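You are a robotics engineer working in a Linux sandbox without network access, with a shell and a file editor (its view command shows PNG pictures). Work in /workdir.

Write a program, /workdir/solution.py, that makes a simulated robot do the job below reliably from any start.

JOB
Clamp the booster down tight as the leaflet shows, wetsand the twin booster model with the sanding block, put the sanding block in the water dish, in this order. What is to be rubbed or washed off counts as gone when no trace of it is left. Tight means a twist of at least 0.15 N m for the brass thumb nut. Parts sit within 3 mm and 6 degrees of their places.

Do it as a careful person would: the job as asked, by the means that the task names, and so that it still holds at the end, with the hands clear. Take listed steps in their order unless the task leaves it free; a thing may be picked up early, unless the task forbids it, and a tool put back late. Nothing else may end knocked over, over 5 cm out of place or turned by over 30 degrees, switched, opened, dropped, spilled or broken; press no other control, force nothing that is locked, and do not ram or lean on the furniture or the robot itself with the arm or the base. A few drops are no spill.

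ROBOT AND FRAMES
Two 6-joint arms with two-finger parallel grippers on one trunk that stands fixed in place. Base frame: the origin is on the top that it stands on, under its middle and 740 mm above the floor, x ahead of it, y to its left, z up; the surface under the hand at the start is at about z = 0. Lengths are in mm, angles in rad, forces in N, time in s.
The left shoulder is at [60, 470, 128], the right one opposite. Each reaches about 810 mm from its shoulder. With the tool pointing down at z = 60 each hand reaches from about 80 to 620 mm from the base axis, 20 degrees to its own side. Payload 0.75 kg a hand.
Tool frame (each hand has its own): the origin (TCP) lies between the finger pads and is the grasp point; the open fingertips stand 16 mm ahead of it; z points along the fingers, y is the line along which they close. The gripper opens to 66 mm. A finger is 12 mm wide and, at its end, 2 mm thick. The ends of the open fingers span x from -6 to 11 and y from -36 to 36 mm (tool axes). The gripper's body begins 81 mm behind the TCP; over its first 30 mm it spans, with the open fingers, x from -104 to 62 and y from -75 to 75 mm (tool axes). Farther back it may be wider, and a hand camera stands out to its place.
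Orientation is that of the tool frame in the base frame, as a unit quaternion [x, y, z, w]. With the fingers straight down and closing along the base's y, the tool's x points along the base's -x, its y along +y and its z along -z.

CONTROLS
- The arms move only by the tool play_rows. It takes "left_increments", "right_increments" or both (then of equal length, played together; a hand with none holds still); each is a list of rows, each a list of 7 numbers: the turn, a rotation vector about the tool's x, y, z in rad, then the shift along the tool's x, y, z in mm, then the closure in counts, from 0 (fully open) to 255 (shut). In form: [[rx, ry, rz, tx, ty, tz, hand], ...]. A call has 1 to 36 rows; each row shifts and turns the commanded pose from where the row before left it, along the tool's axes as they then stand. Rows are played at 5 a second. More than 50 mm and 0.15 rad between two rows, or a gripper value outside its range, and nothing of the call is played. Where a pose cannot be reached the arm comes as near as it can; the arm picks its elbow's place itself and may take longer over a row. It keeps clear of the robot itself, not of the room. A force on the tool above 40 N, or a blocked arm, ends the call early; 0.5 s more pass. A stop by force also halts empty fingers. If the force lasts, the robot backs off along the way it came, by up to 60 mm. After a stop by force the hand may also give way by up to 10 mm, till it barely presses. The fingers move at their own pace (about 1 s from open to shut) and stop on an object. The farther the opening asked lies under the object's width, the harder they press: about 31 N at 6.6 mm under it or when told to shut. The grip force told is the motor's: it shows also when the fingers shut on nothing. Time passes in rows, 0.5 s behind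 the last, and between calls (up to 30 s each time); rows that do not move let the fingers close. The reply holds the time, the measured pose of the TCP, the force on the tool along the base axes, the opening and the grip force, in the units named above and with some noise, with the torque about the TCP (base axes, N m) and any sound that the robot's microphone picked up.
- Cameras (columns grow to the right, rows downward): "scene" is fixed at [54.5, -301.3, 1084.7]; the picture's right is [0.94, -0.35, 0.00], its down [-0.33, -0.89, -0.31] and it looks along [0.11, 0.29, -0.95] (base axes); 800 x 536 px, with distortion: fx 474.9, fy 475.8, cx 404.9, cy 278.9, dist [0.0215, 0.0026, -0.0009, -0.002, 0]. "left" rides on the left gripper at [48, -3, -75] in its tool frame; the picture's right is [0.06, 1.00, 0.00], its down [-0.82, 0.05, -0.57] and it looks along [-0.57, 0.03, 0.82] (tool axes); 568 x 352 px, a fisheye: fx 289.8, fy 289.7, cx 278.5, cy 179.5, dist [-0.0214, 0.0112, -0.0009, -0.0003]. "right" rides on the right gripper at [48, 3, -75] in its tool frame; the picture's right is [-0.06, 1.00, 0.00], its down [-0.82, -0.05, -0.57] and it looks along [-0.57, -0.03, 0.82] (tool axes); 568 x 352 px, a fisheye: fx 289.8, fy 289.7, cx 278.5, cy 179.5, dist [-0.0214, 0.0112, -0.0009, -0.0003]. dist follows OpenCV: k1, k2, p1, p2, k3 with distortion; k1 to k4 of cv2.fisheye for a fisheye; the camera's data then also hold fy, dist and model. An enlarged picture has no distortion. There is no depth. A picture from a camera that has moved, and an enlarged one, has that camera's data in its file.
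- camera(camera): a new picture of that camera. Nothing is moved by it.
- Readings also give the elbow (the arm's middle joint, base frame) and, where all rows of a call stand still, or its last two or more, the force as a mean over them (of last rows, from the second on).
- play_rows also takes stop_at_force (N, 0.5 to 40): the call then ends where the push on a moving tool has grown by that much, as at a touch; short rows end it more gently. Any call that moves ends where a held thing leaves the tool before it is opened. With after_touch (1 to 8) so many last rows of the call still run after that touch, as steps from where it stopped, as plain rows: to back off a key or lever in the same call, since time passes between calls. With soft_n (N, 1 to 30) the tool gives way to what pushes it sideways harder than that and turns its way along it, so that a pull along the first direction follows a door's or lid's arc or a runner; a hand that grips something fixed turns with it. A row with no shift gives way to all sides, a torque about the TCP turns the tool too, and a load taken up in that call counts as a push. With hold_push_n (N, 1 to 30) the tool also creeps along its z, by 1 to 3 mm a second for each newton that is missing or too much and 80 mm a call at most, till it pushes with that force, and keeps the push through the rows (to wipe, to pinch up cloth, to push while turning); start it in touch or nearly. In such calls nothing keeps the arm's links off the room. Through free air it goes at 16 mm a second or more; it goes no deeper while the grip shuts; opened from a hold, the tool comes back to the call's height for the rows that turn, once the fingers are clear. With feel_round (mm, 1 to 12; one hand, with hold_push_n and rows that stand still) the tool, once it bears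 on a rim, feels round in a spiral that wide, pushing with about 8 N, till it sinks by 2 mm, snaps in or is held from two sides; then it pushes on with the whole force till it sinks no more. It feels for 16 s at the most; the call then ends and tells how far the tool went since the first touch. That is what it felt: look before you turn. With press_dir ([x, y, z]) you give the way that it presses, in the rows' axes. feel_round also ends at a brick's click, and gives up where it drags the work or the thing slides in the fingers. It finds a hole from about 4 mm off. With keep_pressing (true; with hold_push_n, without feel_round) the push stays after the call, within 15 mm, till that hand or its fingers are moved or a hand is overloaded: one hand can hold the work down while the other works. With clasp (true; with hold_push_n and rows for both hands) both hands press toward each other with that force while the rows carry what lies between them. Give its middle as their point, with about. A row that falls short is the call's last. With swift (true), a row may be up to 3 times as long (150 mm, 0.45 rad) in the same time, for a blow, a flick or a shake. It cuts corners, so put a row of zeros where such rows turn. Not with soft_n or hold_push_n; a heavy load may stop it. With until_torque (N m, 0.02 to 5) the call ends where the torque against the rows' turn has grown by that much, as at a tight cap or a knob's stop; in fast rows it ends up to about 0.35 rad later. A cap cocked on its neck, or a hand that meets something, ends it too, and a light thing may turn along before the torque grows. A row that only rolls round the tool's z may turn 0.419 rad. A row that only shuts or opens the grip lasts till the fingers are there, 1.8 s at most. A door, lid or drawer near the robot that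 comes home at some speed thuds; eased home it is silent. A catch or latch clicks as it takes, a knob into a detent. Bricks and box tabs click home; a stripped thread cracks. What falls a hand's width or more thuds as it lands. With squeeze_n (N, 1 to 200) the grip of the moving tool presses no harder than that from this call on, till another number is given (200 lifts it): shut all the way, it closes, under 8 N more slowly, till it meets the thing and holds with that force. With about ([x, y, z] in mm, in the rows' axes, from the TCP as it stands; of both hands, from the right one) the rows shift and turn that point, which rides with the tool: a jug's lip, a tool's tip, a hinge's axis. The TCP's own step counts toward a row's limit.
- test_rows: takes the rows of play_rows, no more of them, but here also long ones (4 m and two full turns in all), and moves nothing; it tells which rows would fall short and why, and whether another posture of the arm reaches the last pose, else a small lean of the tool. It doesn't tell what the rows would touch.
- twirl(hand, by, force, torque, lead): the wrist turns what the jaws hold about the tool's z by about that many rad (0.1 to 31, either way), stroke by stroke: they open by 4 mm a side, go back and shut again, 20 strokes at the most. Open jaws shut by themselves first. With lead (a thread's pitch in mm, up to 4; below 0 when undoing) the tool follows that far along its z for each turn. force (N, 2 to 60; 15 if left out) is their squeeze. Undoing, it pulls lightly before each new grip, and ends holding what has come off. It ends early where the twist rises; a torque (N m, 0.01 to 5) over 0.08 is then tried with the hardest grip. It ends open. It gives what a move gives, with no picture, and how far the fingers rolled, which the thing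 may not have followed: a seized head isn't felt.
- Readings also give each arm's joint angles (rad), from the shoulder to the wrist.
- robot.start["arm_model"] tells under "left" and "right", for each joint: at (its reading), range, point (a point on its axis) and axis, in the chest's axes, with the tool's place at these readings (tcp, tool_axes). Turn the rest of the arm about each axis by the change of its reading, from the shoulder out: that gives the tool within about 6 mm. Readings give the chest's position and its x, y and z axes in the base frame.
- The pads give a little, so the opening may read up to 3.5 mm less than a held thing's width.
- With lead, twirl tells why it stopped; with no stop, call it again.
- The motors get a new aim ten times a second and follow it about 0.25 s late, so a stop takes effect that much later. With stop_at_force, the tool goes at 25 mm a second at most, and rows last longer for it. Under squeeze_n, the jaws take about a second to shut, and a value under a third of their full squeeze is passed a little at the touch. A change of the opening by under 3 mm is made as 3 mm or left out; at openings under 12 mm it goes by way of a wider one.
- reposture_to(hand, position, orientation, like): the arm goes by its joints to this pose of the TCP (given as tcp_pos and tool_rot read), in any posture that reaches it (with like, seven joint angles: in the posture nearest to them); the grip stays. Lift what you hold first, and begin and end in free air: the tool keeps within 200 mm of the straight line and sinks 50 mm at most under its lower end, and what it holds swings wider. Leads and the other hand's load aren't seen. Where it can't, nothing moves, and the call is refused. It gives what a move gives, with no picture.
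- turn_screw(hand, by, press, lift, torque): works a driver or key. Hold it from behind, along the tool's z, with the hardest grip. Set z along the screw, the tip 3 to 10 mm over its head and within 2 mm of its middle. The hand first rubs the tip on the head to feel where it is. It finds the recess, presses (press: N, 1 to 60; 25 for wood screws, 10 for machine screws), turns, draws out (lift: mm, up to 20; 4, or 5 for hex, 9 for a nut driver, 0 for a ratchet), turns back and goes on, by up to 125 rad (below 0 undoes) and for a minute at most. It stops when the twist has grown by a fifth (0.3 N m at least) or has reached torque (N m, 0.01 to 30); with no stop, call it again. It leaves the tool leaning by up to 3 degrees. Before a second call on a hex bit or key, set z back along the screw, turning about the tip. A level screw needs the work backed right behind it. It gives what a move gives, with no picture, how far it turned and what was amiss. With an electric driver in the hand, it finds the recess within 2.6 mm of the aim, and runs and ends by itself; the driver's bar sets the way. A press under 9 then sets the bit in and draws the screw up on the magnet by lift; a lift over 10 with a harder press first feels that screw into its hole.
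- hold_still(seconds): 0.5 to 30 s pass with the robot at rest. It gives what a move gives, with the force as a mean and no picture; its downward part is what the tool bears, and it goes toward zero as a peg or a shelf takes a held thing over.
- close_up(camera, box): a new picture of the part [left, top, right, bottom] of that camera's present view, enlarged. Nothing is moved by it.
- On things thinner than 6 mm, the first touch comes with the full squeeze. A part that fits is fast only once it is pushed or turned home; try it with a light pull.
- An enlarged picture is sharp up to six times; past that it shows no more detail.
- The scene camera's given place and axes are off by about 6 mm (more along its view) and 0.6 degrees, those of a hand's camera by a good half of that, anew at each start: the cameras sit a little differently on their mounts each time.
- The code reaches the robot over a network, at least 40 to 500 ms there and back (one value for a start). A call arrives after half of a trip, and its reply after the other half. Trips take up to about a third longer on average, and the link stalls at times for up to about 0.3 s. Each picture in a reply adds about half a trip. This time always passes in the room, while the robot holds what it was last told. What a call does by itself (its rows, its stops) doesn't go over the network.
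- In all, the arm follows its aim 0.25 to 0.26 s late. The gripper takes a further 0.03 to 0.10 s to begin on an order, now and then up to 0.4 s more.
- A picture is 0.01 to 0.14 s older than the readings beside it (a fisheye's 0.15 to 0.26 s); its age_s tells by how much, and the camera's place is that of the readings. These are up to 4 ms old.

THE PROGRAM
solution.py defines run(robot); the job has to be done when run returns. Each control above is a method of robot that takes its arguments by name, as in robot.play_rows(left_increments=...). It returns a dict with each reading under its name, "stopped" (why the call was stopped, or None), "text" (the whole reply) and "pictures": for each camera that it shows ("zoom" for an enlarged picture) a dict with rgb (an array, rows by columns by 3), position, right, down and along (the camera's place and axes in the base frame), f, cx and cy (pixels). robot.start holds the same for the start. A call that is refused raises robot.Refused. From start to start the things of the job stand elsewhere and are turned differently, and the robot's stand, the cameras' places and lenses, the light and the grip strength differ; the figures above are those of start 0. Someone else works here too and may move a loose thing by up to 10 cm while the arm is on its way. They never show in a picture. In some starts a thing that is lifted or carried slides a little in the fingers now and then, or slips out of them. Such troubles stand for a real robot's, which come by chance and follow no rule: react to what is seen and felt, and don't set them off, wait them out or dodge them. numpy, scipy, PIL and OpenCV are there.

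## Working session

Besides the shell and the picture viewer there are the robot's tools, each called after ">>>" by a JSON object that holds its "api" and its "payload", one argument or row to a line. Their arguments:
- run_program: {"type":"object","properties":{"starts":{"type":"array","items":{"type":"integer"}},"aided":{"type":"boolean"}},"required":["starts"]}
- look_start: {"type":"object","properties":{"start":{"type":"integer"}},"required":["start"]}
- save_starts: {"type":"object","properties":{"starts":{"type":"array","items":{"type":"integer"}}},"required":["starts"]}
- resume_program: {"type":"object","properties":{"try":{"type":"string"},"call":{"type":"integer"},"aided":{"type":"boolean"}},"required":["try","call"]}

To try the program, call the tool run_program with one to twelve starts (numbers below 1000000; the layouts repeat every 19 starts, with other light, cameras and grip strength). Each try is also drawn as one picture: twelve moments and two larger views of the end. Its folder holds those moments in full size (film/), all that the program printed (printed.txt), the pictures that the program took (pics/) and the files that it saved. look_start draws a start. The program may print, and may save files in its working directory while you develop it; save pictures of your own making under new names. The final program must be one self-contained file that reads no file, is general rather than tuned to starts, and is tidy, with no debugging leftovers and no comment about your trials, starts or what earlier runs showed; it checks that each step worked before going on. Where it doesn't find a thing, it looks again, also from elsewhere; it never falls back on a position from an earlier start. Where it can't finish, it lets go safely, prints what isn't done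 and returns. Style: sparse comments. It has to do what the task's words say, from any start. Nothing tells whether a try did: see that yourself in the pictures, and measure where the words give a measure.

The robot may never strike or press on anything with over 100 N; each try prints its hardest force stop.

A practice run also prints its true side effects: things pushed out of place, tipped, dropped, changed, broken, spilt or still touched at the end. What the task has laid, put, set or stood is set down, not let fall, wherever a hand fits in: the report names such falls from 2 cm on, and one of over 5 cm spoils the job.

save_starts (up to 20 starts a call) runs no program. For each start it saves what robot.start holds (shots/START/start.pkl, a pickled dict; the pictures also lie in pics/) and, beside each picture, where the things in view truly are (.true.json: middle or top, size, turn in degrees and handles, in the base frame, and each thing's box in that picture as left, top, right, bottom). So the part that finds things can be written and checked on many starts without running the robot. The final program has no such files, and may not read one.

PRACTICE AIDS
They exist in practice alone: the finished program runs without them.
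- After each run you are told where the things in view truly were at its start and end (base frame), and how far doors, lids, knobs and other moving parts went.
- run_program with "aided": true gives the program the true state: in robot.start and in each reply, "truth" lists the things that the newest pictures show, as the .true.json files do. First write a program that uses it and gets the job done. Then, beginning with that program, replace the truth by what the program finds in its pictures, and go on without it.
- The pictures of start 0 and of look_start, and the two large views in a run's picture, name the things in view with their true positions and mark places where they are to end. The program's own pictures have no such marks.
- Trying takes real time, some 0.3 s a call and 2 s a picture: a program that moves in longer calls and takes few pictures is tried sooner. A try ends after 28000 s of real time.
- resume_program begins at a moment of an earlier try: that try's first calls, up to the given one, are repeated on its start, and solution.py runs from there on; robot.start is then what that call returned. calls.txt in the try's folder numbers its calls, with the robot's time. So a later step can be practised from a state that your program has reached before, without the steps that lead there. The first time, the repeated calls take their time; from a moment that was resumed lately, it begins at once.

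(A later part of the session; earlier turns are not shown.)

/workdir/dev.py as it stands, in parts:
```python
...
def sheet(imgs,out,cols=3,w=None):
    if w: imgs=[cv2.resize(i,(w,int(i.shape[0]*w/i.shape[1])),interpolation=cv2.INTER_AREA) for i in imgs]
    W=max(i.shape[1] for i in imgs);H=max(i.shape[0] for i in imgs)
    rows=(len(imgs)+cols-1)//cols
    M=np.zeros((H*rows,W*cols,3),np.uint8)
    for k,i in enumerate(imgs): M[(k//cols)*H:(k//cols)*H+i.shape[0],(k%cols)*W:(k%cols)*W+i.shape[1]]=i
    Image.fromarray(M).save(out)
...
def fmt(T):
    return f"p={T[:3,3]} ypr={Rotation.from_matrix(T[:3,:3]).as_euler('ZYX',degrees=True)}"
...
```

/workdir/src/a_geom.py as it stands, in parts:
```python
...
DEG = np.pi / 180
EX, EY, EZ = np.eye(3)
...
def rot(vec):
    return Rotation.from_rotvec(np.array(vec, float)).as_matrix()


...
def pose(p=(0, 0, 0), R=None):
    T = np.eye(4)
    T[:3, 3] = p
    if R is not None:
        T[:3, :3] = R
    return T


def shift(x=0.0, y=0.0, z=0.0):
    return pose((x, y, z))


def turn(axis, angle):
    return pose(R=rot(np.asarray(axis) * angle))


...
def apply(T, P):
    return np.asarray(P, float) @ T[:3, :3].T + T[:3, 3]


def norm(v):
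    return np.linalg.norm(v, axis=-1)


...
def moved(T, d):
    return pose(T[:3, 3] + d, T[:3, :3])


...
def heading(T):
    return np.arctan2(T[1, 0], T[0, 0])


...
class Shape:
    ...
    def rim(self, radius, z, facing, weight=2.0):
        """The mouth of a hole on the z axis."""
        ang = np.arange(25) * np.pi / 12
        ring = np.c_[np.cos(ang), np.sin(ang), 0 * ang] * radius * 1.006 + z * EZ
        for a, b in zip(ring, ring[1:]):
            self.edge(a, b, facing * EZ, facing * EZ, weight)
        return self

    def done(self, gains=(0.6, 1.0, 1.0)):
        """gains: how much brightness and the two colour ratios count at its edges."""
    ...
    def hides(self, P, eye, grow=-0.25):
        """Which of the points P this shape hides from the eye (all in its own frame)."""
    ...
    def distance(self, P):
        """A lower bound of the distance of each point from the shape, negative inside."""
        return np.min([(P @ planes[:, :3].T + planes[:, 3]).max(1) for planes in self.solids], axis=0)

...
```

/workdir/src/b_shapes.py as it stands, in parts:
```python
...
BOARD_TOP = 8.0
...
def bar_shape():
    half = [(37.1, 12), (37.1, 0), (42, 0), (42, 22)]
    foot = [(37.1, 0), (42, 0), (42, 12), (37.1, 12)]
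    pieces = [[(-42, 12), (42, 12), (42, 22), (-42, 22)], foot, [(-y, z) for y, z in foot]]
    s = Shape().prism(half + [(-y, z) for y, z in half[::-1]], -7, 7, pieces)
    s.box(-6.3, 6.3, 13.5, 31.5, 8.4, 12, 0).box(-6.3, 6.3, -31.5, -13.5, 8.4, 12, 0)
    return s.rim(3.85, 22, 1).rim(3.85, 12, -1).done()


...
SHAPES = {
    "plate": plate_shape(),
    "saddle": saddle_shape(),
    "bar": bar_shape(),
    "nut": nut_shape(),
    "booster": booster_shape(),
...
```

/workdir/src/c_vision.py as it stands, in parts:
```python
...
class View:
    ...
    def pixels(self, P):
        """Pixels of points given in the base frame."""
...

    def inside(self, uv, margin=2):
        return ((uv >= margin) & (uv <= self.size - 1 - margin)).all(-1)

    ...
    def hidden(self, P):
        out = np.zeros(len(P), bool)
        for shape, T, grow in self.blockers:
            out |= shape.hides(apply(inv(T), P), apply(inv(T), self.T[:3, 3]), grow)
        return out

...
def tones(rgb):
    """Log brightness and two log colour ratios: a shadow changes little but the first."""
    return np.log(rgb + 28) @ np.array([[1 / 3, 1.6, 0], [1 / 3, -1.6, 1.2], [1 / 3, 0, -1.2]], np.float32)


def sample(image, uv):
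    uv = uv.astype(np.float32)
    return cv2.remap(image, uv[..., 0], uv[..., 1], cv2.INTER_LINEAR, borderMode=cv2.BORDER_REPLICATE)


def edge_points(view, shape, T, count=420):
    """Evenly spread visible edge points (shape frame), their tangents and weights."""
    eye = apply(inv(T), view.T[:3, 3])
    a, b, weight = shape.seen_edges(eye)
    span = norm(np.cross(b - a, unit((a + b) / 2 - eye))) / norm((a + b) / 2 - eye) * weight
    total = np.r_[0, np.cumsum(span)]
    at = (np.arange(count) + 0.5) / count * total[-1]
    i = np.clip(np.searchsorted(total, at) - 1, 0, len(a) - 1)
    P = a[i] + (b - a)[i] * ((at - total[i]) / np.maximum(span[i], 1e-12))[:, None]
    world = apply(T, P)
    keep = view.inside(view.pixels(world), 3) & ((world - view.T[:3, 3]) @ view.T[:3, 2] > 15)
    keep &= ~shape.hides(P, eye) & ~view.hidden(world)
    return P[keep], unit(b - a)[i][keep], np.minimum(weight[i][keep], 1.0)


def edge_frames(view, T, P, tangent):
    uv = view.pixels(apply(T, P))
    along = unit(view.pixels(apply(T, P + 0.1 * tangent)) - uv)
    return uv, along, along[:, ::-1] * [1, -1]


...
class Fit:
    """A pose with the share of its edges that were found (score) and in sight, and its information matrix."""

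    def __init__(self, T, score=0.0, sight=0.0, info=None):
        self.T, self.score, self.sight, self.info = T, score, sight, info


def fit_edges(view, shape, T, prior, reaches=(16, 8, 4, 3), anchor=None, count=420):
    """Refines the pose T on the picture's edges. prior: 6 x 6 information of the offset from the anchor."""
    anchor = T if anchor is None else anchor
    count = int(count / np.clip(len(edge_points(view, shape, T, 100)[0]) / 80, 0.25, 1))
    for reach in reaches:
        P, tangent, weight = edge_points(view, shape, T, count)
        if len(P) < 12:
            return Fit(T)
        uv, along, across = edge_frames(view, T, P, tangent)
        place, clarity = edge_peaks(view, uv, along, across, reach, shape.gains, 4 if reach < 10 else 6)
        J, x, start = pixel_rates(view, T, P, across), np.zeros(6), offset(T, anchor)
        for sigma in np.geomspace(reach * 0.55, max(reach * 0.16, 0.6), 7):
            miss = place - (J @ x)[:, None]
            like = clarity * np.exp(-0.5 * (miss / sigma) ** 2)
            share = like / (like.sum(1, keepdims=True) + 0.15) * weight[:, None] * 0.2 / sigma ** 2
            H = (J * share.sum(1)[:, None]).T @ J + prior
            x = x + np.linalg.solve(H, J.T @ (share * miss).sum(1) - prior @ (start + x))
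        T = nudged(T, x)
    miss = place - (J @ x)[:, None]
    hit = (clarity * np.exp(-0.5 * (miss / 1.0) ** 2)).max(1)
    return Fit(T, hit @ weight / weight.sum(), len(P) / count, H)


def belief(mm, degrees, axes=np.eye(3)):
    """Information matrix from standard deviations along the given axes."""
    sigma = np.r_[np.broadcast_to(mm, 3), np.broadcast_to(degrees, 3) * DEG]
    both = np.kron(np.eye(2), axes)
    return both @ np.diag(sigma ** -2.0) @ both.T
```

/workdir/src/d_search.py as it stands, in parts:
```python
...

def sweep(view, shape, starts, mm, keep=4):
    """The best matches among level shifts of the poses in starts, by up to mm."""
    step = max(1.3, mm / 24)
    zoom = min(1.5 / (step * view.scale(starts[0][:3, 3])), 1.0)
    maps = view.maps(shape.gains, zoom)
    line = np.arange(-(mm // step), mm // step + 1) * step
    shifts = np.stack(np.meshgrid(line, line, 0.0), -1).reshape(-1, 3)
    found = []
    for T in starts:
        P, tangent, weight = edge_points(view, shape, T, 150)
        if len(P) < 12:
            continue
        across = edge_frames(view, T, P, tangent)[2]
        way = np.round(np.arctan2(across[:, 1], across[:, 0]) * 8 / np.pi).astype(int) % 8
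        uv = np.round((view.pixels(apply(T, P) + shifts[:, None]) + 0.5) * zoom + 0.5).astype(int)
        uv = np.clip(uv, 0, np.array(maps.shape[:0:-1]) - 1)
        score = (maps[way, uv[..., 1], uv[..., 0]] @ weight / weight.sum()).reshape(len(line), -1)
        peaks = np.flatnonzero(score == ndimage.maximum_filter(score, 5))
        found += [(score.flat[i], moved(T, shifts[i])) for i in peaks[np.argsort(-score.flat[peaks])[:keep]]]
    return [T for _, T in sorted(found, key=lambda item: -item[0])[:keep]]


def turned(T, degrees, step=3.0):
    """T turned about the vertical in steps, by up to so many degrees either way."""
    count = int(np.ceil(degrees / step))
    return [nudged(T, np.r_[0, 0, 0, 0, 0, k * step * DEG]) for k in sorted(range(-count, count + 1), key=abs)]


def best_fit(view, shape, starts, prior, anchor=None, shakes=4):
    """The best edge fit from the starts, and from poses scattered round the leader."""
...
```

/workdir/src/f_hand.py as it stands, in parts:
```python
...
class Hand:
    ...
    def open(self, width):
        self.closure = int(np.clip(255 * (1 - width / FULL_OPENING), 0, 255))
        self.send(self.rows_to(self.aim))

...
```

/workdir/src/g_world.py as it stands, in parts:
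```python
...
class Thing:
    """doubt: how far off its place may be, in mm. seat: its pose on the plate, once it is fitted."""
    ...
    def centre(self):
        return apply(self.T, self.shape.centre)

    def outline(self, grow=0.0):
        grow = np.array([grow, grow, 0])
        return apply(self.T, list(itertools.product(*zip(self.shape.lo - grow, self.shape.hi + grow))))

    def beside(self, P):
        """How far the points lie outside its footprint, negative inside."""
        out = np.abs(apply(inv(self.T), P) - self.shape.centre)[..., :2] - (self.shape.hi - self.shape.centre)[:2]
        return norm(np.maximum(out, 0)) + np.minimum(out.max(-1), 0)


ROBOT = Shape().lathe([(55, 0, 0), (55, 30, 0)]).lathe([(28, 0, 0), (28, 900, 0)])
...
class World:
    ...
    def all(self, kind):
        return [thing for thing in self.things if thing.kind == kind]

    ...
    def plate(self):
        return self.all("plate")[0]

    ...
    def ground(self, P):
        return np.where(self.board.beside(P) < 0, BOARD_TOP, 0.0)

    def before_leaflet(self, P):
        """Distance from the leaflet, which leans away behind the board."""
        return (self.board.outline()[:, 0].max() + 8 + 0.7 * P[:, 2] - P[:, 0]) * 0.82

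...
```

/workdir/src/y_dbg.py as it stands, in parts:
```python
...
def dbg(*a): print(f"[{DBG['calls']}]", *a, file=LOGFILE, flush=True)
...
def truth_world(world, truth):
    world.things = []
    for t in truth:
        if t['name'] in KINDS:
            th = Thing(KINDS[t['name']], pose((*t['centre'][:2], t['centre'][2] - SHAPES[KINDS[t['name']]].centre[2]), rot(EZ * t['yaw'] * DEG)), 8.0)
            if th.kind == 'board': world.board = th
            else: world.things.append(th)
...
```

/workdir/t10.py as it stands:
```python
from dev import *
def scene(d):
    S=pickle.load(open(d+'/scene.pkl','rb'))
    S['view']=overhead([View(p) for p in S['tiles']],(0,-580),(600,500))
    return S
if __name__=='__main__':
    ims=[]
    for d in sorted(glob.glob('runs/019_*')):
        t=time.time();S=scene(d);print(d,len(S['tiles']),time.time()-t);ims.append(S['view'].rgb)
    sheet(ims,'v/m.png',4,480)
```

```bash
cd /workdir && cat >> src/d_search.py <<'E'


def scan(view, shape, starts, step, bonus, keep):
    """The best matches anywhere in an overhead view, among level shifts of the poses in starts."""
    zoom = view.T[2, 3] / (view.f[0] * step)
    maps, border = view.maps(shape.gains, zoom)[:, 1:-1, 1:-1], int(norm(shape.hi - shape.lo) / step) + 20
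    rows, columns = maps.shape[1:]
    maps = np.pad(maps, ((0, 0), (border, border), (border, border)))
    cell = int(view.T[2, 3] * 0.25 / step)
    score, choice = np.zeros((rows, columns), np.float32), np.zeros((rows, columns), int)

    def place(row, column):
        return view.T[:3, 3] * [1, 1, 0] + np.r_[((np.array([column, row]) + 0.5) / zoom - 0.5 - view.c) * [1, -1], 0] * step * zoom

    for r, c in itertools.product(range(0, rows, cell), range(0, columns, cell)):
        best, chosen = score[r:r + cell, c:c + cell], choice[r:r + cell, c:c + cell]
        h, w = best.shape
        windows = np.lib.stride_tricks.sliding_window_view(maps, (h, w), (1, 2))
        for i, start in enumerate(starts):
            T = moved(start, place(r + h // 2, c + w // 2))
            P, tangent, weight = edge_points(view, shape, T, 100, cut=False)
            uv, _, across = edge_frames(view, T, P, tangent)
            u, v = np.round((uv + 0.5) * zoom - 0.5).astype(int).T + border - [[w // 2], [h // 2]]
            here = np.tensordot((weight / weight.sum()).astype(np.float32), windows[edge_ways(across), v, u], 1)
            chosen[here > best], best[here > best] = i, here[here > best]
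    score += cv2.resize(bonus, (columns, rows), interpolation=cv2.INTER_AREA)
    peaks = np.argwhere(score == ndimage.maximum_filter(score, int(min(shape.hi - shape.lo) / step) * 2 + 1))
    return [moved(starts[choice[r, c]], place(r, c)) for r, c in sorted(peaks, key=lambda p: -score[p[0], p[1]])[:keep]]
E
python - <<'E'
p='/workdir/src/d_search.py';s=open(p).read()
s=s.replace('''        across = edge_frames(view, T, P, tangent)[2]
        way = np.round(np.arctan2(across[:, 1], across[:, 0]) * 8 / np.pi).astype(int) % 8
''','''        way = edge_ways(edge_frames(view, T, P, tangent)[2])
''')
s=s.replace('''def sweep(''','''def edge_ways(across):
    return np.round(np.arctan2(across[:, 1], across[:, 0]) * 8 / np.pi).astype(int) % 8


def sweep(''')
open(p,'w').write(s)
p='/workdir/src/c_vision.py';s=open(p).read()
s=s.replace("def edge_points(view, shape, T, count=420):","def edge_points(view, shape, T, count=420, cut=True):")
s=s.replace('''    world = apply(T, P)
    keep = view.inside(view.pixels(world), 3) & ((world - view.T[:3, 3]) @ view.T[:3, 2] > 15)
    keep &= ~shape.hides(P, eye) & ~view.hidden(world)
''','''    world, keep = apply(T, P), ~shape.hides(P, eye)
    if cut:
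        keep &= view.inside(view.pixels(world), 3) & ((world - view.T[:3, 3]) @ view.T[:3, 2] > 15) & ~view.hidden(world)
''')
open(p,'w').write(s)
E
cat > src/ga_survey.py <<'E'
E
rm src/ga_survey.py
cat >> src/g_world.py <<'E'



# ---------------------------------------------------------------- finding things

COUNTS = {"plate": 1, "booster": 1, "dish": 1, "saddle": 3, "block": 1, "nut": 2, "bar": 2}
TINTS = {"saddle": ((-0.5, -0.5), 0.3), "bar": ((0.35, 0.33), 0.3), "nut": ((0.37, 0.82), 0.25), "block": ((0.28, 0.7), 0.25)}


def rests_of(kind):
    """The ways in which a thing can lie, upright first, with its middle above the origin."""
    shape = SHAPES[kind]
    rolls = (0, 90, -90, 180) if kind in TINTS else (0,)
    poses = [turn(EX if kind == "block" else EY, roll * DEG) @ pose(-shape.centre) for roll in rolls]
    return [moved(T, -apply(T, shape.points)[:, 2].min() * EZ) for T in poses]


RESTS = {kind: rests_of(kind) for kind in SHAPES}


def level(thing):
    """The level frame under a thing, from which RESTS give its poses."""
    axis = thing.T[:3, 1] if thing.kind in ("saddle", "bar", "nut") else np.cross(EZ, thing.T[:3, 0])
    lowest = apply(thing.T, thing.shape.points)[:, 2].min()
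    return pose((*thing.centre[:2], lowest), rot(EZ * np.arctan2(-axis[0], axis[1])))


def locate(view, thing, any_way_up=False):
    """The best fit of the thing near where it is thought to be."""
    doubt = thing.doubt + 2
    prior = belief((10, 10, min(doubt, 6)), (5, 5, 6))

    def match(T):
        round_about = thing.kind in ("nut", "dish") and abs(T[2, 2]) > 0.7
        degrees = 0 if round_about else 90 if thing.kind == "nut" and T is not thing.T else min(doubt / 2, 9)
        starts = sweep(view, thing.shape, turned(T, degrees, 4 if thing.kind in TINTS else 2), doubt)
        return best_fit(view, thing.shape, starts, prior) if starts else Fit(T)

    best = match(thing.T)
    if any_way_up and best.score < 0.72:
        others = [level(thing) @ rest for rest in RESTS[thing.kind]]
        fits = [match(T) for T in others if T[:3, 2] @ thing.T[:3, 2] < 0.7]
        best = max([best] + fits, key=lambda fit: fit.score + 0.05 * (fit.T[2, 2] > 0.7))
    return best


def tint_map(view, kind, grey):
    if kind not in TINTS:
        return np.zeros(view.rgb.shape[:2], np.float32)
    tint, spread = TINTS[kind]
    like = np.exp(-0.5 * (norm(tones(view.smooth)[..., 1:] - grey - tint) / spread) ** 2)
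    return cv2.GaussianBlur(like.astype(np.float32), (0, 0), 6 * view.f[0] / view.T[2, 3])


def find_board(view):
    starts = turned(turn(EZ, np.pi / 2), 10, 1)
    board = Thing("board", scan(view, SHAPES["board"], starts, 6.0, tint_map(view, "board", 0), 1)[0], 8.0)
    fit = best_fit(view, board.shape, [board.T], belief((10, 10, 0.1), (0.05, 0.05, 3)))
    board.T = fit.T
    return board if fit.score > 0.35 else None


def find_all(view, world, kind, count):
    """Up to so many things of the kind that the world does not hold yet, the clearest first."""
    grid = np.stack(np.meshgrid(np.linspace(-380, 380, 40), np.linspace(-140, 140, 15), BOARD_TOP), -1).reshape(1, -1, 3)
    uv = view.pixels(apply(world.board.T, grid))
    grey = np.median(tones(sample(view.smooth, uv))[view.inside(uv)], axis=0)[1:]
    tint = tint_map(view, kind, grey)
    degrees, step = {"plate": (2, 4.0), "booster": (2.5, 4.0), "nut": (360, 2.0), "dish": (360, 3.0)}.get(kind, (5, 2.5))
    starts = [shift(z=6) @ turn(EZ, a * DEG) for a in np.arange(0, 360 if kind == "booster" else 180, degrees)]
    found = []
    for T in scan(view, SHAPES[kind], starts, step, 0.4 * tint, count + 3):
        thing = Thing(kind, T, 6.0)
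        thing.T[2, 3] = world.ground(thing.outline()).mean()
        taken = any(other.beside(thing.centre) < 3 and other.kind not in ("plate", "dish") for other in world.things)
        if taken or min(world.before_leaflet(thing.centre[None])[0], ROBOT.distance(thing.centre[None])[0]) < 0:
            continue
        fit = locate(view, thing, True)
        thing.T = fit.T
        colour = sample(tint, view.pixels(thing.centre)[None, None])[0, 0] if kind in TINTS else 0.5
        dbg('  candidate', kind, fmt(fit.T), round(fit.score, 2), round(fit.sight, 2), round(float(colour), 2))  #dbg
        if fit.score > 0.45 and fit.sight > 0.3 and colour > 0.15:
            found.append((fit.score + 0.3 * colour, thing))
    things = []
    for _, thing in sorted(found, key=lambda item: -item[0]):
        if all(other.beside(thing.centre) > 3 for other in things):
            things.append(thing)
    return things[:count]
E
cat > t12.py <<'E'
from t10 import *
for d in sorted(glob.glob(sys.argv[1])):
    S=scene(d);v=S['view'];tw=World();truth_world(tw,S['start']+[t for t in S['truth'] if t['name'] not in {u['name'] for u in S['start']}])
    w=World();t0=time.time();w.board=find_board(v);print(d,'board',fmt(w.board.T),tw.board.T[:2,3],round(time.time()-t0,1))
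    for kind,n in COUNTS.items():
        t0=time.time();f=find_all(v,w,kind,n);w.things+=f
        if kind=='plate': d0=(f[0].centre-tw.plate.centre)[:2]
        print(kind,len(f),[(min((t.centre[:2]-d0-u.centre[:2] for u in tw.all(kind)),key=norm).round(),t.T[2,2].round(1)) for t in f],round(time.time()-t0,1))
E
python t12.py 'runs/019_start2[14]' 2>&1 | cut -c1-170
```

```text
runs/019_start21 board p=[315.8   0.2   0. ] ypr=[89.7  0.  -0.1] [310.   0.] 0.1
[0]   candidate plate [265.7  -0.4   4.4] ypr[89.6  0.2  1. ] 0.85 1.0 0.5
[0]   candidate plate [405.  271.2  10.8] ypr[ 90.6  -3.1 -15.7] 0.25 1.0 0.5
plate 1 [(array([0., 0.]), np.float64(1.0))] 1.6
[0]   candidate booster [383.7 252.1   2.6] ypr[-89.8   1.5  -0.7] 0.83 0.95 0.5
[0]   candidate booster [436.6 254.1   3.6] ypr[-88.5   2.7  21.8] 0.53 0.93 0.5
[0]   candidate booster [ 486.1 -205.3   -4. ] ypr[ 90.8  -3.3 -16.1] 0.35 0.94 0.5
booster 1 [(array([2., 2.]), np.float64(1.0))] 1.1
[0]   candidate dish [ 199.1 -307.9   15.9] ypr[ 0.6 -2.2 -9.2] 0.63 1.0 0.5
dish 1 [(array([-4., -2.]), np.float64(1.0))] 0.2
[0]   candidate saddle [ 74.8 -87.3   3.6] ypr[164.2  -0.1   0.5] 0.77 1.0 0.68
[0]   candidate saddle [140.6 104.8   1.3] ypr[141.6   3.5  -4.2] 0.85 1.0 0.65
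[0]   candidate saddle [147.1 247.3  -1. ] ypr[146.3  10.6 -10.1] 0.87 1.0 0.7
[0]   candidate saddle [240.1 401.1   6.5] ypr[86.2 71.4 -3.4] 0.5 1.0 0.0
saddle 3 [(array([1., 3.]), np.float64(1.0)), (array([-2.,  2.]), np.float64(1.0)), (array([-3.,  1.]), np.float64(1.0))] 1.2
[0]   candidate block [ 132.6 -192.5   -9. ] ypr[163.8   9.5  -0.5] 0.8 0.79 0.85
[0]   candidate block [ 370.7 -378.7    8.2] ypr[ 1.6 -5.9  5.2] 0.24 0.81 0.57
[0]   candidate block [423.8  19.3   9. ] ypr[13.8  6.2 -1.1] 0.19 0.81 0.41
block 1 [(array([-2., -2.]), np.float64(1.0))] 0.9
[0]   candidate nut [404.1  18.6  34.5] ypr[ 0.9 -4.1  1.1] 0.73 0.8 0.79
[0]   candidate nut [ 353.7 -367.    32.2] ypr[ 2.2 -3.3 -2. ] 0.66 0.8 0.78
nut 2 [(array([-10.,  -0.]), np.float64(1.0)), (array([-10.,   6.]), np.float64(1.0))] 0.6
[0]   candidate bar [241.7 408.6   9.4] ypr[ -81.2   87.6 -178.7] 0.74 0.9 0.81
[0]   candidate bar [ 481.6 -221.3    9.7] ypr[ -0.4 -21.6   1.1] 0.5 0.67 0.87
[0]   candidate bar [ 479.3 -187.7    6.3] ypr[-0.3 -5.1  0.7] 0.49 0.77 0.87
bar 2 [(array([1., 1.]), np.float64(-0.0)), (array([ 399., -454.]), np.float64(0.9))] 1.2
runs/019_start24 board p=[348.4 -66.3  -0.1] ypr=[90.4  0.   0.1] [344. -62.] 0.1
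[0]   candidate plate [301.3 -67.1  -4.9] ypr[90.3  0.4  0.8] 0.84 1.0 0.5
[0]   candidate plate [430.  197.7  -0.4] ypr[91.1 -1.7  2.4] 0.21 0.98 0.5
[0]   candidate plate [ 245.2 -254.2    1. ] ypr[90.4 -0.4 -5.8] 0.24 1.0 0.5
[0]   candidate plate [359.  384.2   3. ] ypr[ 1.3  2.3 -6.6] 0.21 0.97 0.5
plate 1 [(array([0., 0.]), np.float64(1.0))] 2.2
[0]   candidate booster [414.5 185.3  -2.4] ypr[-89.4   0.4  -1.4] 0.79 0.95 0.5
[0]   candidate booster [463.5 183.9  11.3] ypr[ 90.3   0.1 -24.3] 0.47 0.94 0.5
booster 1 [(array([-4.,  3.]), np.float64(1.0))] 1.2
[0]   candidate dish [ 133.3 -281.5    2.5] ypr[ 0.8 -0.2 -0.7] 0.76 1.0 0.5
[0]   candidate dish [234.1 195.3  -0.5] ypr[2.9 4.  1.4] 0.24 1.0 0.5
dish 1 [(array([ 0., -0.]), np.float64(1.0))] 0.3
[0]   candidate saddle [221.6 156.4   0.4] ypr[87.8  0.2 -0.5] 0.79 1.0 0.81
[0]   candidate saddle [194.4  47.   -0.8] ypr[48.2  0.3 -0.5] 0.82 1.0 0.72
[0]   candidate saddle [269.4 251.2  -1. ] ypr[51.9 -0.9 -0.4] 0.91 1.0 0.86
[0]   candidate saddle [438.6 454.1  -1.8] ypr[ 87.9 -15.3 -10.1] 0.49 1.0 0.54
[0]   candidate saddle [283.2 238.1   5.7] ypr[ 52.  -18.6  -1.6] 0.4 1.0 0.8
[0]   candidate saddle [323.5 456.6   7. ] ypr[ 56.1  75.2 -34.7] 0.35 1.0 0.93
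saddle 3 [(array([-6., -0.]), np.float64(1.0)), (array([-4., -1.]), np.float64(1.0)), (array([-4., -1.]), np.float64(1.0))] 2.0
[0]   candidate block [ 247.6 -370.4   -9. ] ypr[163.5   1.4   1.7] 0.79 0.8 0.86
[0]   candidate block [ 419.2 -437.2    6. ] ypr[ 95.6   3.8 -15. ] 0.24 0.79 0.53
[0]   candidate block [ 437.1 -190.8   10.7] ypr[133.4   9.3 -11. ] 0.2 0.8 0.54
[0]   candidate block [ 187.1 -489.3    2.2] ypr[90.8 -1.4 -5.3] 0.44 0.81 0.36
block 1 [(array([ 3., -4.]), np.float64(1.0))] 1.3
[0]   candidate nut [ 423.7 -181.4   27.4] ypr[-1.9 -5.2  0.6] 0.72 0.8 0.81
[0]   candidate nut [ 409.4 -419.1   25.9] ypr[ 1.  -1.5  1.6] 0.67 0.8 0.81
nut 2 [(array([-8.,  4.]), np.float64(1.0)), (array([-5.,  8.]), np.float64(1.0))] 0.8
[0]   candidate bar [376.3 450.7   5.2] ypr[ 88.9 -22.2   6.6] 0.51 0.67 0.55
[0]   candidate bar [341.5 450.1   3. ] ypr[ 92.2 -17.9  -1.7] 0.43 0.75 0.76
[0]   candidate bar [434.2 452.    2.5] ypr[ 89.8 -24.8  -0.5] 0.62 0.67 0.27
[0]   candidate bar [170.7 242.7  -5.1] ypr[98.4 -1.1 -5. ] 0.69 0.71 0.67
bar 2 [(array([-6., -1.]), np.float64(1.0)), (array([258., 204.]), np.float64(0.9))] 1.5
```

```bash
cd /workdir && python - <<'E'
p='/workdir/src/c_vision.py';s=open(p).read()
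s=s.replace('''    """A pose with the share of its edges that were found (score) and in sight, and its information matrix."""

    def __init__(self, T, score=0.0, sight=0.0, info=None):
        self.T, self.score, self.sight, self.info = T, score, sight, info
''','''    """A pose, the share of its edges found (in all, and in the worst direction) and in sight, and its information."""

    def __init__(self, T, score=0.0, worst=0.0, sight=0.0, info=None):
        self.T, self.score, self.worst, self.sight, self.info = T, score, worst, sight, info
''')
s=s.replace('''    return Fit(T, hit @ weight / weight.sum(), len(P) / count, H)''','''    ways = np.arange(12) * np.pi / 12
    facing = (across @ [np.cos(ways), np.sin(ways)]) ** 4 * weight[:, None] + 1e-6
    return Fit(T, hit @ weight / weight.sum(), (hit @ facing / facing.sum(0)).min(), len(P) / count, H)''')
open(p,'w').write(s)
p='/workdir/src/g_world.py';s=open(p).read()
s=s.replace('''    prior = belief((10, 10, min(doubt, 6)), (5, 5, 6))
''','''    prior = belief((10, 10, min(doubt, 6) if view.T[2, 3] < 500 else 1), (5, 5, 6))
''')
old=s[s.index("    found = []\n    for T in scan"):s.index("    things = []\n")]
new='''    rows, columns = np.mgrid[:tint.shape[0]:6, :tint.shape[1]:6]
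    places = view.under(np.stack([columns, rows], -1).reshape(-1, 2), 15.0)
    free = np.minimum(world.before_leaflet(places), ROBOT.distance(places)) > 0
    for other in world.things:
        free &= other.kind in ("plate", "dish") and kind in TINTS or other.beside(places) > 2
    bonus = (0.15 if kind == "bar" else 0.4) * tint[::6, ::6] + free.reshape(rows.shape)
    found = []
    for T in scan(view, SHAPES[kind], starts, step, bonus, count + 3):
        thing = Thing(kind, T, 6.0)
        thing.T[2, 3] = world.ground(thing.outline()).mean()
        fit = locate(view, thing, True)
        thing.T = fit.T
        colour = sample(tint, view.pixels(thing.centre)[None, None])[0, 0] if kind in TINTS else 0.5
        dbg('  candidate', kind, fmt(fit.T), round(fit.score, 2), round(fit.worst, 2), round(fit.sight, 2), round(float(colour), 2))  #dbg
        if fit.score > 0.5 and fit.worst > 0.3 and fit.sight > 0.3 and colour > 0.15:
            found.append((fit.score + fit.worst + 0.3 * colour, thing))
'''
s=s.replace(old,new)
open(p,'w').write(s)
p='/workdir/src/c_vision.py';s=open(p).read()
s=s.replace('''    def inside(self''','''    def under(self, uv, z):
        """The points at height z that the pixels show, in a picture without distortion."""
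        rays = np.concatenate([(uv - self.c) / self.f, np.ones_like(uv[..., :1])], -1) @ self.T[:3, :3].T
        return self.T[:3, 3] + rays * (z - self.T[2, 3]) / rays[..., 2:]

    def inside(self''')
open(p,'w').write(s)
p='/workdir/src/d_search.py';s=open(p).read()
s=s.replace('''        return view.T[:3, 3] * [1, 1, 0] + np.r_[((np.array([column, row]) + 0.5) / zoom - 0.5 - view.c) * [1, -1], 0] * step * zoom
''','''        return view.under((np.array([column, row]) + 0.5) / zoom - 0.5, 0.0)
''')
s=s.replace("cv2.resize(bonus, (columns, rows), interpolation=cv2.INTER_AREA)","cv2.resize(bonus, (columns, rows))")
open(p,'w').write(s)
E
sed -i 's/^from t10 import \*/from t10 import *\nC=[]\nfind_all.__globals__["dbg"]=lambda *a:C.append(a[3:])/' t12.py
sed -i 's/^        print(kind,len(f).*/        E=[round(float(min(norm(t.centre[:2]-d0-u.centre[:2]) for u in tw.all(kind)))) for t in f];print("  ",kind,"OK " if len(f)==n and max(E)<12 else "BAD",E,[round(float(t.T[2,2]),1) for t in f if t.T[2,2]<.9]," ".join(f"{c[0]:.2f}\/{c[1]:.2f}" for c in sorted(C,reverse=True)[:n+2]),round(time.time()-t0,1));C.clear()/' t12.py
python t12.py 'runs/019_*' 2>&1 | cut -c1-170
```

```text
runs/019_start21 board p=[315.8   0.2   0. ] ypr=[89.7  0.  -0.1] [310.   0.] 0.1
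   plate OK  [0] [] 0.83/0.81 0.35/0.17 0.28/0.21 2.0
   booster OK  [1] [] 0.83/0.66 0.53/0.25 0.34/0.06 1.2
   dish OK  [7] [] 0.58/0.40 0.16/0.03 0.12/0.04 0.4
   saddle OK  [3, 2, 2] [] 0.87/0.75 0.84/0.84 0.76/0.75 0.64/0.48 0.49/0.29 1.9
   block OK  [3] [] 0.78/0.77 0.40/0.30 0.24/0.14 1.5
   nut OK  [0, 4] [] 0.62/0.60 0.55/0.01 0.53/0.52 0.53/0.28 2.0
   bar BAD [2] [-0.0] 0.74/0.67 0.51/0.00 0.49/0.00 0.49/0.00 1.5
runs/019_start22 board p=[ 365.1 -151.9    0.1] ypr=[90.3  0.  -0.2] [ 360. -150.] 0.1
   plate OK  [0] [] 0.88/0.75 0.34/0.19 0.23/0.10 2.1
   booster OK  [4] [] 0.84/0.73 0.50/0.18 0.35/0.11 1.2
   dish OK  [2] [] 0.62/0.52 0.21/0.13 0.21/0.11 0.4
   saddle OK  [4, 3, 3] [] 0.87/0.75 0.85/0.85 0.79/0.78 0.79/0.76 0.58/0.06 1.3
   block OK  [4] [] 0.76/0.75 0.56/0.30 0.31/0.23 1.3
   nut OK  [4, 3] [] 0.56/0.51 0.53/0.48 0.46/0.28 0.45/0.27 1.9
   bar OK  [4, 5] [] 0.85/0.71 0.84/0.70 0.60/0.20 0.59/0.00 1.1
runs/019_start24 board p=[348.4 -66.3  -0.1] ypr=[90.4  0.   0.1] [344. -62.] 0.1
   plate OK  [0] [] 0.63/0.48 0.23/0.04 0.22/0.09 2.2
   booster OK  [7] [] 0.75/0.51 0.47/0.20 0.37/0.08 1.4
   dish OK  [1] [] 0.76/0.73 0.29/0.14 0.23/0.17 0.3
   saddle OK  [7, 4, 5] [] 0.88/0.79 0.81/0.79 0.79/0.77 0.62/0.23 0.38/0.06 1.9
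   block OK  [1] [] 0.70/0.64 0.44/0.10 0.20/0.19 1.5
   nut OK  [3, 3] [] 0.64/0.61 0.59/0.57 0.52/0.36 0.40/0.22 1.9
   bar OK  [8, 8] [] 0.66/0.47 0.62/0.22 0.60/0.48 0.50/0.00 1.7
Traceback (most recent call last):
  File "/workdir/t12.py", line 6, in <module>
    w=World();t0=time.time();w.board=find_board(v);print(d,'board',fmt(w.board.T),tw.board.T[:2,3],round(time.time()-t0,1))
                                                                       ^^^^^^^^^
AttributeError: 'NoneType' object has no attribute 'T'
```

```bash
cd /workdir && python - <<'E'
p='/workdir/src/d_search.py';s=open(p).read()
s=s.replace('''            here = np.tensordot((weight / weight.sum()).astype(np.float32), windows[edge_ways(across), v, u], 1)
''','''            ways = (tangent[:, :2].T ** 2 * weight).astype(np.float32)
            here = np.sqrt(np.tensordot(ways / ways.sum(1, keepdims=True), windows[edge_ways(across), v, u], 1).prod(0))
''')
open(p,'w').write(s)
p='/workdir/src/g_world.py';s=open(p).read()
s=s.replace("min(doubt, 6) if view.T[2, 3] < 500 else 1)","min(doubt, 6))")
s=s.replace('''def tint_map(''','''def grounded(view, thing, T, height):
    """T slid along the line of sight till the thing's lowest point is at that height."""
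    ray = T[:3, 3] - view.T[:3, 3]
    return moved(T, ray * (height - apply(T, thing.shape.points)[:, 2].min()) / ray[2])


def tint_map(''')
s=s.replace('''belief((10, 10, 0.1), (0.05, 0.05, 3)))
    board.T = fit.T
''','''belief(10, (0.5, 0.5, 3)))
    board.T = pose(grounded(view, board, pose(fit.T[:3, 3]), 0)[:3, 3], rot(EZ * heading(fit.T)))
''')
s=s.replace('''        thing.T = fit.T
        colour =''','''        thing.T = grounded(view, thing, fit.T, thing.T[2, 3] - 2 * (kind != "plate"))
        colour =''')
open(p,'w').write(s)
E
python t12.py 'runs/019_*' 2>&1 | cut -c1-170
```

```text
runs/019_start21 board p=[315.3  -0.8   0. ] ypr=[89.6  0.   0. ] [310.   0.] 0.1
   plate OK  [0] [] 0.85/0.81 0.28/0.22 0.25/0.11 2.1
   booster OK  [2] [] 0.83/0.70 0.26/0.25 0.24/0.23 1.3
   dish OK  [5] [] 0.63/0.49 0.17/0.08 0.12/0.05 0.4
   saddle OK  [2, 1, 1] [] 0.87/0.77 0.85/0.84 0.77/0.75 0.51/0.07 0.41/0.03 1.8
   block OK  [2] [] 0.80/0.80 0.40/0.31 0.24/0.14 1.6
   nut OK  [2, 4] [] 0.73/0.72 0.66/0.64 0.57/0.28 0.56/0.25 2.0
   bar OK  [2, 3] [-0.0] 0.78/0.77 0.74/0.66 0.70/0.69 0.36/0.05 1.4
runs/019_start22 board p=[ 364.2 -148.4    0. ] ypr=[90.3  0.   0. ] [ 360. -150.] 0.1
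   plate OK  [0] [] 0.89/0.76 0.34/0.19 0.28/0.17 2.1
   booster OK  [4] [] 0.84/0.72 0.29/0.16 0.18/0.16 1.3
   dish OK  [3] [] 0.71/0.69 0.22/0.14 0.21/0.12 0.4
   saddle OK  [3, 2, 2] [] 0.86/0.85 0.80/0.78 0.80/0.77 0.44/0.24 0.39/0.24 1.8
   block OK  [4] [-1.0] 0.79/0.79 0.55/0.30 0.31/0.23 2.0
   nut OK  [5, 5] [] 0.65/0.63 0.63/0.59 0.48/0.25 0.47/0.07 2.2
   bar OK  [4, 4] [] 0.85/0.71 0.84/0.70 0.59/0.20 0.51/0.09 1.3
runs/019_start24 board p=[348.6 -67.    0. ] ypr=[90.4  0.   0. ] [344. -62.] 0.1
   plate OK  [0] [] 0.84/0.81 0.30/0.23 0.25/0.17 2.3
   booster OK  [4] [] 0.79/0.64 0.29/0.21 0.23/0.18 1.5
   dish OK  [4] [] 0.76/0.73 0.29/0.14 0.24/0.17 0.4
   saddle OK  [4, 2, 2] [] 0.91/0.85 0.82/0.81 0.79/0.78 0.42/0.06 0.36/0.13 1.9
   block OK  [4] [] 0.79/0.74 0.37/0.33 0.24/0.16 1.3
   nut OK  [3, 5] [] 0.72/0.68 0.67/0.63 0.53/0.36 0.39/0.22 1.9
   bar BAD [6] [] 0.69/0.56 0.62/0.21 0.40/0.31 0.36/0.34 2.0
runs/019_start27 board p=[345.2 -57.9   0. ] ypr=[90.4  0.   0. ] [360. -50.] 0.1
   plate OK  [0] [] 0.89/0.78 0.28/0.21 0.25/0.18 2.2
   booster OK  [4] [] 0.79/0.67 0.31/0.28 0.31/0.22 1.5
   dish OK  [3] [] 0.77/0.73 0.30/0.14 0.27/0.06 0.4
   saddle OK  [2, 2, 5] [] 0.91/0.88 0.89/0.82 0.84/0.83 0.37/0.25 0.32/0.17 1.8
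   block OK  [3] [] 0.87/0.86 0.67/0.65 0.31/0.14 1.2
   nut OK  [3, 4] [] 0.77/0.75 0.74/0.70 0.48/0.35 0.43/0.14 1.5
   bar OK  [8, 4] [] 0.82/0.77 0.60/0.55 0.57/0.52 0.39/0.14 1.4
runs/019_start30 board p=[ 363.9 -133.3    0. ] ypr=[90.4  0.   0. ] [ 358. -132.] 0.1
   plate OK  [0] [] 0.84/0.81 0.24/0.17 0.21/0.13 2.0
   booster OK  [1] [] 0.72/0.66 0.24/0.22 0.18/0.09 1.2
   dish OK  [1] [] 0.76/0.74 0.21/0.12 0.16/0.09 0.3
   saddle OK  [1, 1, 1] [] 0.82/0.81 0.82/0.75 0.77/0.76 0.76/0.71 0.36/0.13 2.0
   block OK  [1] [] 0.79/0.76 0.39/0.26 0.21/0.16 1.7
   nut OK  [1, 2] [] 0.69/0.66 0.69/0.65 0.47/0.27 0.39/0.26 1.9
   bar OK  [1, 3] [] 0.85/0.76 0.65/0.63 0.46/0.07 0.38/0.32 1.5
runs/019_start32 board p=[375.5  -8.    0. ] ypr=[89.3  0.   0. ] [360.   0.] 0.1
   plate OK  [0] [] 0.82/0.78 0.28/0.21 0.27/0.17 2.3
   booster OK  [4] [] 0.84/0.63 0.23/0.22 0.18/0.08 1.4
   dish OK  [2] [] 0.72/0.69 0.18/0.12 0.16/0.07 0.4
   saddle OK  [3, 3, 4] [] 0.92/0.83 0.81/0.80 0.81/0.72 0.70/0.69 0.45/0.29 1.9
   block OK  [2] [-1.0] 0.70/0.69 0.37/0.23 0.17/0.11 1.6
   nut OK  [1, 2] [] 0.73/0.70 0.68/0.64 0.52/0.26 0.48/0.43 1.6
   bar OK  [4, 3] [] 0.81/0.76 0.59/0.57 0.47/0.45 0.45/0.20 1.5
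runs/019_start34 board p=[371.7 -61.4   0. ] ypr=[90.2  0.   0. ] [360. -50.] 0.1
   plate OK  [0] [] 0.78/0.71 0.30/0.14 0.28/0.12 1.6
   booster OK  [1] [] 0.88/0.70 0.32/0.16 0.23/0.22 1.1
   dish OK  [1] [] 0.77/0.73 0.29/0.15 0.15/0.05 0.4
   saddle OK  [1, 2, 2] [] 0.89/0.81 0.81/0.79 0.79/0.77 0.39/0.08 0.35/0.08 1.8
   block OK  [1] [] 0.90/0.88 0.29/0.23 0.20/0.19 1.4
   nut OK  [1, 4] [] 0.71/0.67 0.66/0.66 0.49/0.33 0.41/0.28 2.0
   bar OK  [3, 3] [] 0.79/0.71 0.74/0.71 0.62/0.59 0.59/0.36 1.2
runs/019_start36 board p=[363.  -68.9   0. ] ypr=[89.9  0.   0. ] [360. -50.] 0.1
   plate OK  [0] [] 0.84/0.81 0.23/0.15 0.20/0.10 2.3
   booster OK  [2] [] 0.84/0.66 0.37/0.11 0.21/0.15 1.4
   dish OK  [0] [] 0.76/0.74 0.29/0.16 0.24/0.07 0.3
   saddle OK  [1, 1, 5] [] 0.89/0.84 0.87/0.86 0.78/0.76 0.74/0.66 0.38/0.22 1.8
   block OK  [0] [] 0.82/0.81 0.48/0.23 0.21/0.17 1.2
   nut OK  [1, 2] [] 0.72/0.70 0.70/0.69 0.42/0.39 0.40/0.33 1.8
   bar OK  [3, 2] [] 0.76/0.62 0.63/0.62 0.45/0.22 0.40/0.06 1.4
```

```bash
cd /workdir && python - <<'E'
p='/workdir/src/g_world.py';s=open(p).read()
s=s.replace("fit.score + 0.05 * (fit.T[2, 2] > 0.7)","fit.score + 0.1 * (fit.T[2, 2] > 0.7)")
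s=s.replace("rolls = (0, 90, -90, 180) if kind in TINTS else (0,)","rolls = (0, 90, -90, 180)[:3 if kind == \"block\" else 4 if kind in TINTS else 1]")
open(p,'w').write(s)
E
cat > t13.py <<'E'
from t10 import *
for g in ((0.6,1,1),(0.9,1.6,1.3),(1.2,2,2)):
  for d in ('21','24','27','32'):
    S=scene('runs/019_start'+d);v=S['view'];w=World();w.board=find_board(v);SHAPES['bar'].gains=np.float32(g)
    C=[];find_all.__globals__["dbg"]=lambda *a:C.append(a[2:])
    for kind in ('plate','saddle'): w.things+=find_all(v,w,kind,COUNTS[kind])
    C.clear();find_all(v,w,'bar',2);print(g,d,' | '.join(f'{c[0][:14]} {c[1]:.2f}/{c[2]:.2f}' for c in C))
E
python t13.py
```

```text
(0.6, 1, 1) 21 [241.7 408.6   0.74/0.66 | [ 79.3 236.1 - 0.78/0.77 | [ 73.9 -87.1   0.70/0.69 | [ 141.8 -223.8 0.25/0.21 | [210.2 425.4   0.36/0.05
(0.6, 1, 1) 24 [170.7 242.7   0.69/0.56 | [194.4 192.2   0.35/0.34 | [194.2 283.    0.36/0.34 | [196.3 108.    0.40/0.31 | [433.7 451.4   0.62/0.21
(0.6, 1, 1) 27 [276.8 354.1   0.82/0.77 | [ 90.8 267.5   0.60/0.55 | [308.5 441.1   0.31/0.07 | [115.2  41.2   0.57/0.52 | [419.8 442.5   0.33/0.11
(0.6, 1, 1) 32 [287.1 336.4   0.81/0.76 | [155.2 261.8   0.59/0.57 | [110.8 159.4   0.47/0.45 | [ 222.5 -169.5 0.45/0.20 | [208.3  69.9   0.14/0.13
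(0.9, 1.6, 1.3) 21 [241.7 408.6   0.80/0.71 | [ 79.3 236.1 - 0.86/0.85 | [ 73.8 -87.1   0.72/0.70 | [164.4 355.8   0.49/0.39 | [199.4 410.3   0.49/0.17
(0.9, 1.6, 1.3) 24 [171.3 243.1   0.75/0.63 | [193.5 192.4   0.38/0.34 | [194.3 282.9   0.43/0.41 | [196.7 102.3   0.49/0.39 | [434.1 451.9   0.65/0.23
(0.9, 1.6, 1.3) 27 [ 90.8 267.7   0.70/0.66 | [276.8 354.2   0.86/0.80 | [308.1 441.7   0.34/0.06 | [115.2  41.2   0.59/0.55 | [420.  442.6   0.36/0.12
(0.9, 1.6, 1.3) 32 [287.1 336.4   0.86/0.80 | [155.2 261.9   0.64/0.63 | [110.7 165.6   0.56/0.52 | [258.5 319.7   0.42/0.10 | [208.6  64.2   0.16/0.13
(1.2, 2, 2) 21 [241.7 408.6   0.82/0.73 | [ 79.3 236.1 - 0.89/0.88 | [ 73.8 -87.1   0.73/0.71 | [164.5 355.9   0.53/0.42 | [199.7 410.3   0.51/0.19
(1.2, 2, 2) 24 [191.  194.6   0.42/0.38 | [170.6 242.1   0.80/0.60 | [194.4 283.3   0.46/0.44 | [192.  105.4   0.50/0.39 | [434.1 451.9   0.67/0.24
(1.2, 2, 2) 27 [ 90.7 268.3   0.75/0.72 | [276.8 354.2   0.88/0.81 | [308.  442.    0.35/0.07 | [115.2  41.2   0.60/0.57 | [422.5 441.5   0.33/0.17
(1.2, 2, 2) 32 [287.1 336.4   0.87/0.81 | [155.3 262.1   0.68/0.66 | [110.7 165.6   0.57/0.53 | [258.5 321.    0.42/0.13 | [211.   66.3   0.18/0.17
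```

```bash
cd /workdir && python - <<'E'
p='/workdir/src/d_search.py';s=open(p).read()
s=s.replace('''    maps = np.pad(maps, ((0, 0), (border, border), (border, border)))
''','''    clutter = cv2.GaussianBlur(np.median(maps, axis=0), (0, 0), 2)
    maps = np.pad(np.maximum(maps - clutter, 0), ((0, 0), (border, border), (border, border)))
''')
open(p,'w').write(s)
p='/workdir/src/b_shapes.py';s=open(p).read()
s=s.replace("rim(3.85, 12, -1).done()","rim(3.85, 12, -1).done((1.0, 1.7, 1.4))")
open(p,'w').write(s)
p='/workdir/src/g_world.py';s=open(p).read()
old=s[s.index("    rows, columns = np.mgrid"):s.index("    found = []\n    for T in scan")]
new='''    others = [other for other in world.things if not (other.kind in ("plate", "dish") and kind in TINTS)]

    def free(P):
        return np.min([world.before_leaflet(P), ROBOT.distance(P)] + [other.beside(P) for other in others], axis=0) > 2

    pixels = np.stack(np.mgrid[:tint.shape[0]:6, :tint.shape[1]:6][::-1], -1)
    bonus = (0.1 if kind == "bar" else 0.4) * tint[::6, ::6] + free(view.under(pixels.reshape(-1, 2), 15.0)).reshape(pixels.shape[:2])
'''
s=s.replace(old,new)
s=s.replace("bonus, count + 3)","bonus, count + (6 if kind in TINTS else 2))").replace("fit.sight > 0.3 and colour > 0.15:","fit.sight > 0.3 and colour > 0.15 and free(thing.centre[None]):")
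open(p,'w').write(s)
E
python t12.py 'runs/019_*' 2>&1 | cut -c1-170 | grep -E "BAD|bar|block"
```

```text
   block OK  [2] [] 0.80/0.80 0.40/0.31 0.39/0.31 1.8
   bar OK  [2, 3] [-0.0] 0.87/0.86 0.80/0.72 0.51/0.40 0.50/0.19 3.1
   block OK  [3] [] 0.69/0.67 0.68/0.66 0.55/0.30 2.0
   bar OK  [4, 4] [] 0.89/0.75 0.88/0.74 0.63/0.27 0.59/0.15 3.1
   block OK  [4] [] 0.79/0.74 0.44/0.36 0.39/0.22 1.8
   bar BAD [6] [] 0.76/0.65 0.66/0.23 0.50/0.37 0.48/0.08 3.1
   block OK  [3] [] 0.87/0.86 0.67/0.65 0.51/0.44 1.7
   bar OK  [8, 4] [] 0.87/0.80 0.71/0.68 0.60/0.56 0.47/0.30 3.1
   block OK  [1] [] 0.79/0.76 0.69/0.69 0.35/0.15 1.6
   bar OK  [1, 3] [] 0.89/0.79 0.74/0.70 0.49/0.10 0.47/0.39 3.3
   block OK  [5] [] 0.55/0.53 0.46/0.16 0.42/0.38 1.7
   bar OK  [4, 3] [] 0.86/0.80 0.65/0.64 0.57/0.53 0.57/0.39 3.1
   block OK  [1] [] 0.90/0.88 0.47/0.27 0.39/0.38 1.8
   bar OK  [3, 3] [] 0.85/0.75 0.80/0.78 0.65/0.62 0.65/0.42 2.9
   block OK  [0] [] 0.82/0.81 0.70/0.70 0.41/0.17 1.9
   bar OK  [3, 2] [] 0.79/0.65 0.70/0.69 0.53/0.38 0.50/0.39 3.5
```

```bash
cd /workdir && cat > t13.py <<'E'
from t10 import *
ims=[]
for d,p in (('24',(68,241,10)),('32',(208,88,15)),('22',(186,-281,15))):
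    S=scene('runs/019_start'+d);v=S['view'];u=v.pixels(np.array(p,float)).astype(int);c=v.rgb[u[1]-85:u[1]+85,u[0]-85:u[0]+85]
    ims.append(cv2.resize(c,None,fx=3,fy=3,interpolation=cv2.INTER_CUBIC))
    if d=='24':
        th=Thing('bar',pose((68,241,0),rot(EZ*75*DEG)),8);f=locate(v,th);print(fmt(f.T),f.score,f.worst,ROBOT.distance(th.centre[None]))
sheet(ims,'v/m.png',3)
E
python t13.py
```

```text
p=[ 67.1 236.1  -2. ] ypr=[75.1 -1.2 -4.1] 0.6950320669139765 0.5632021516221649 [117.3]
```

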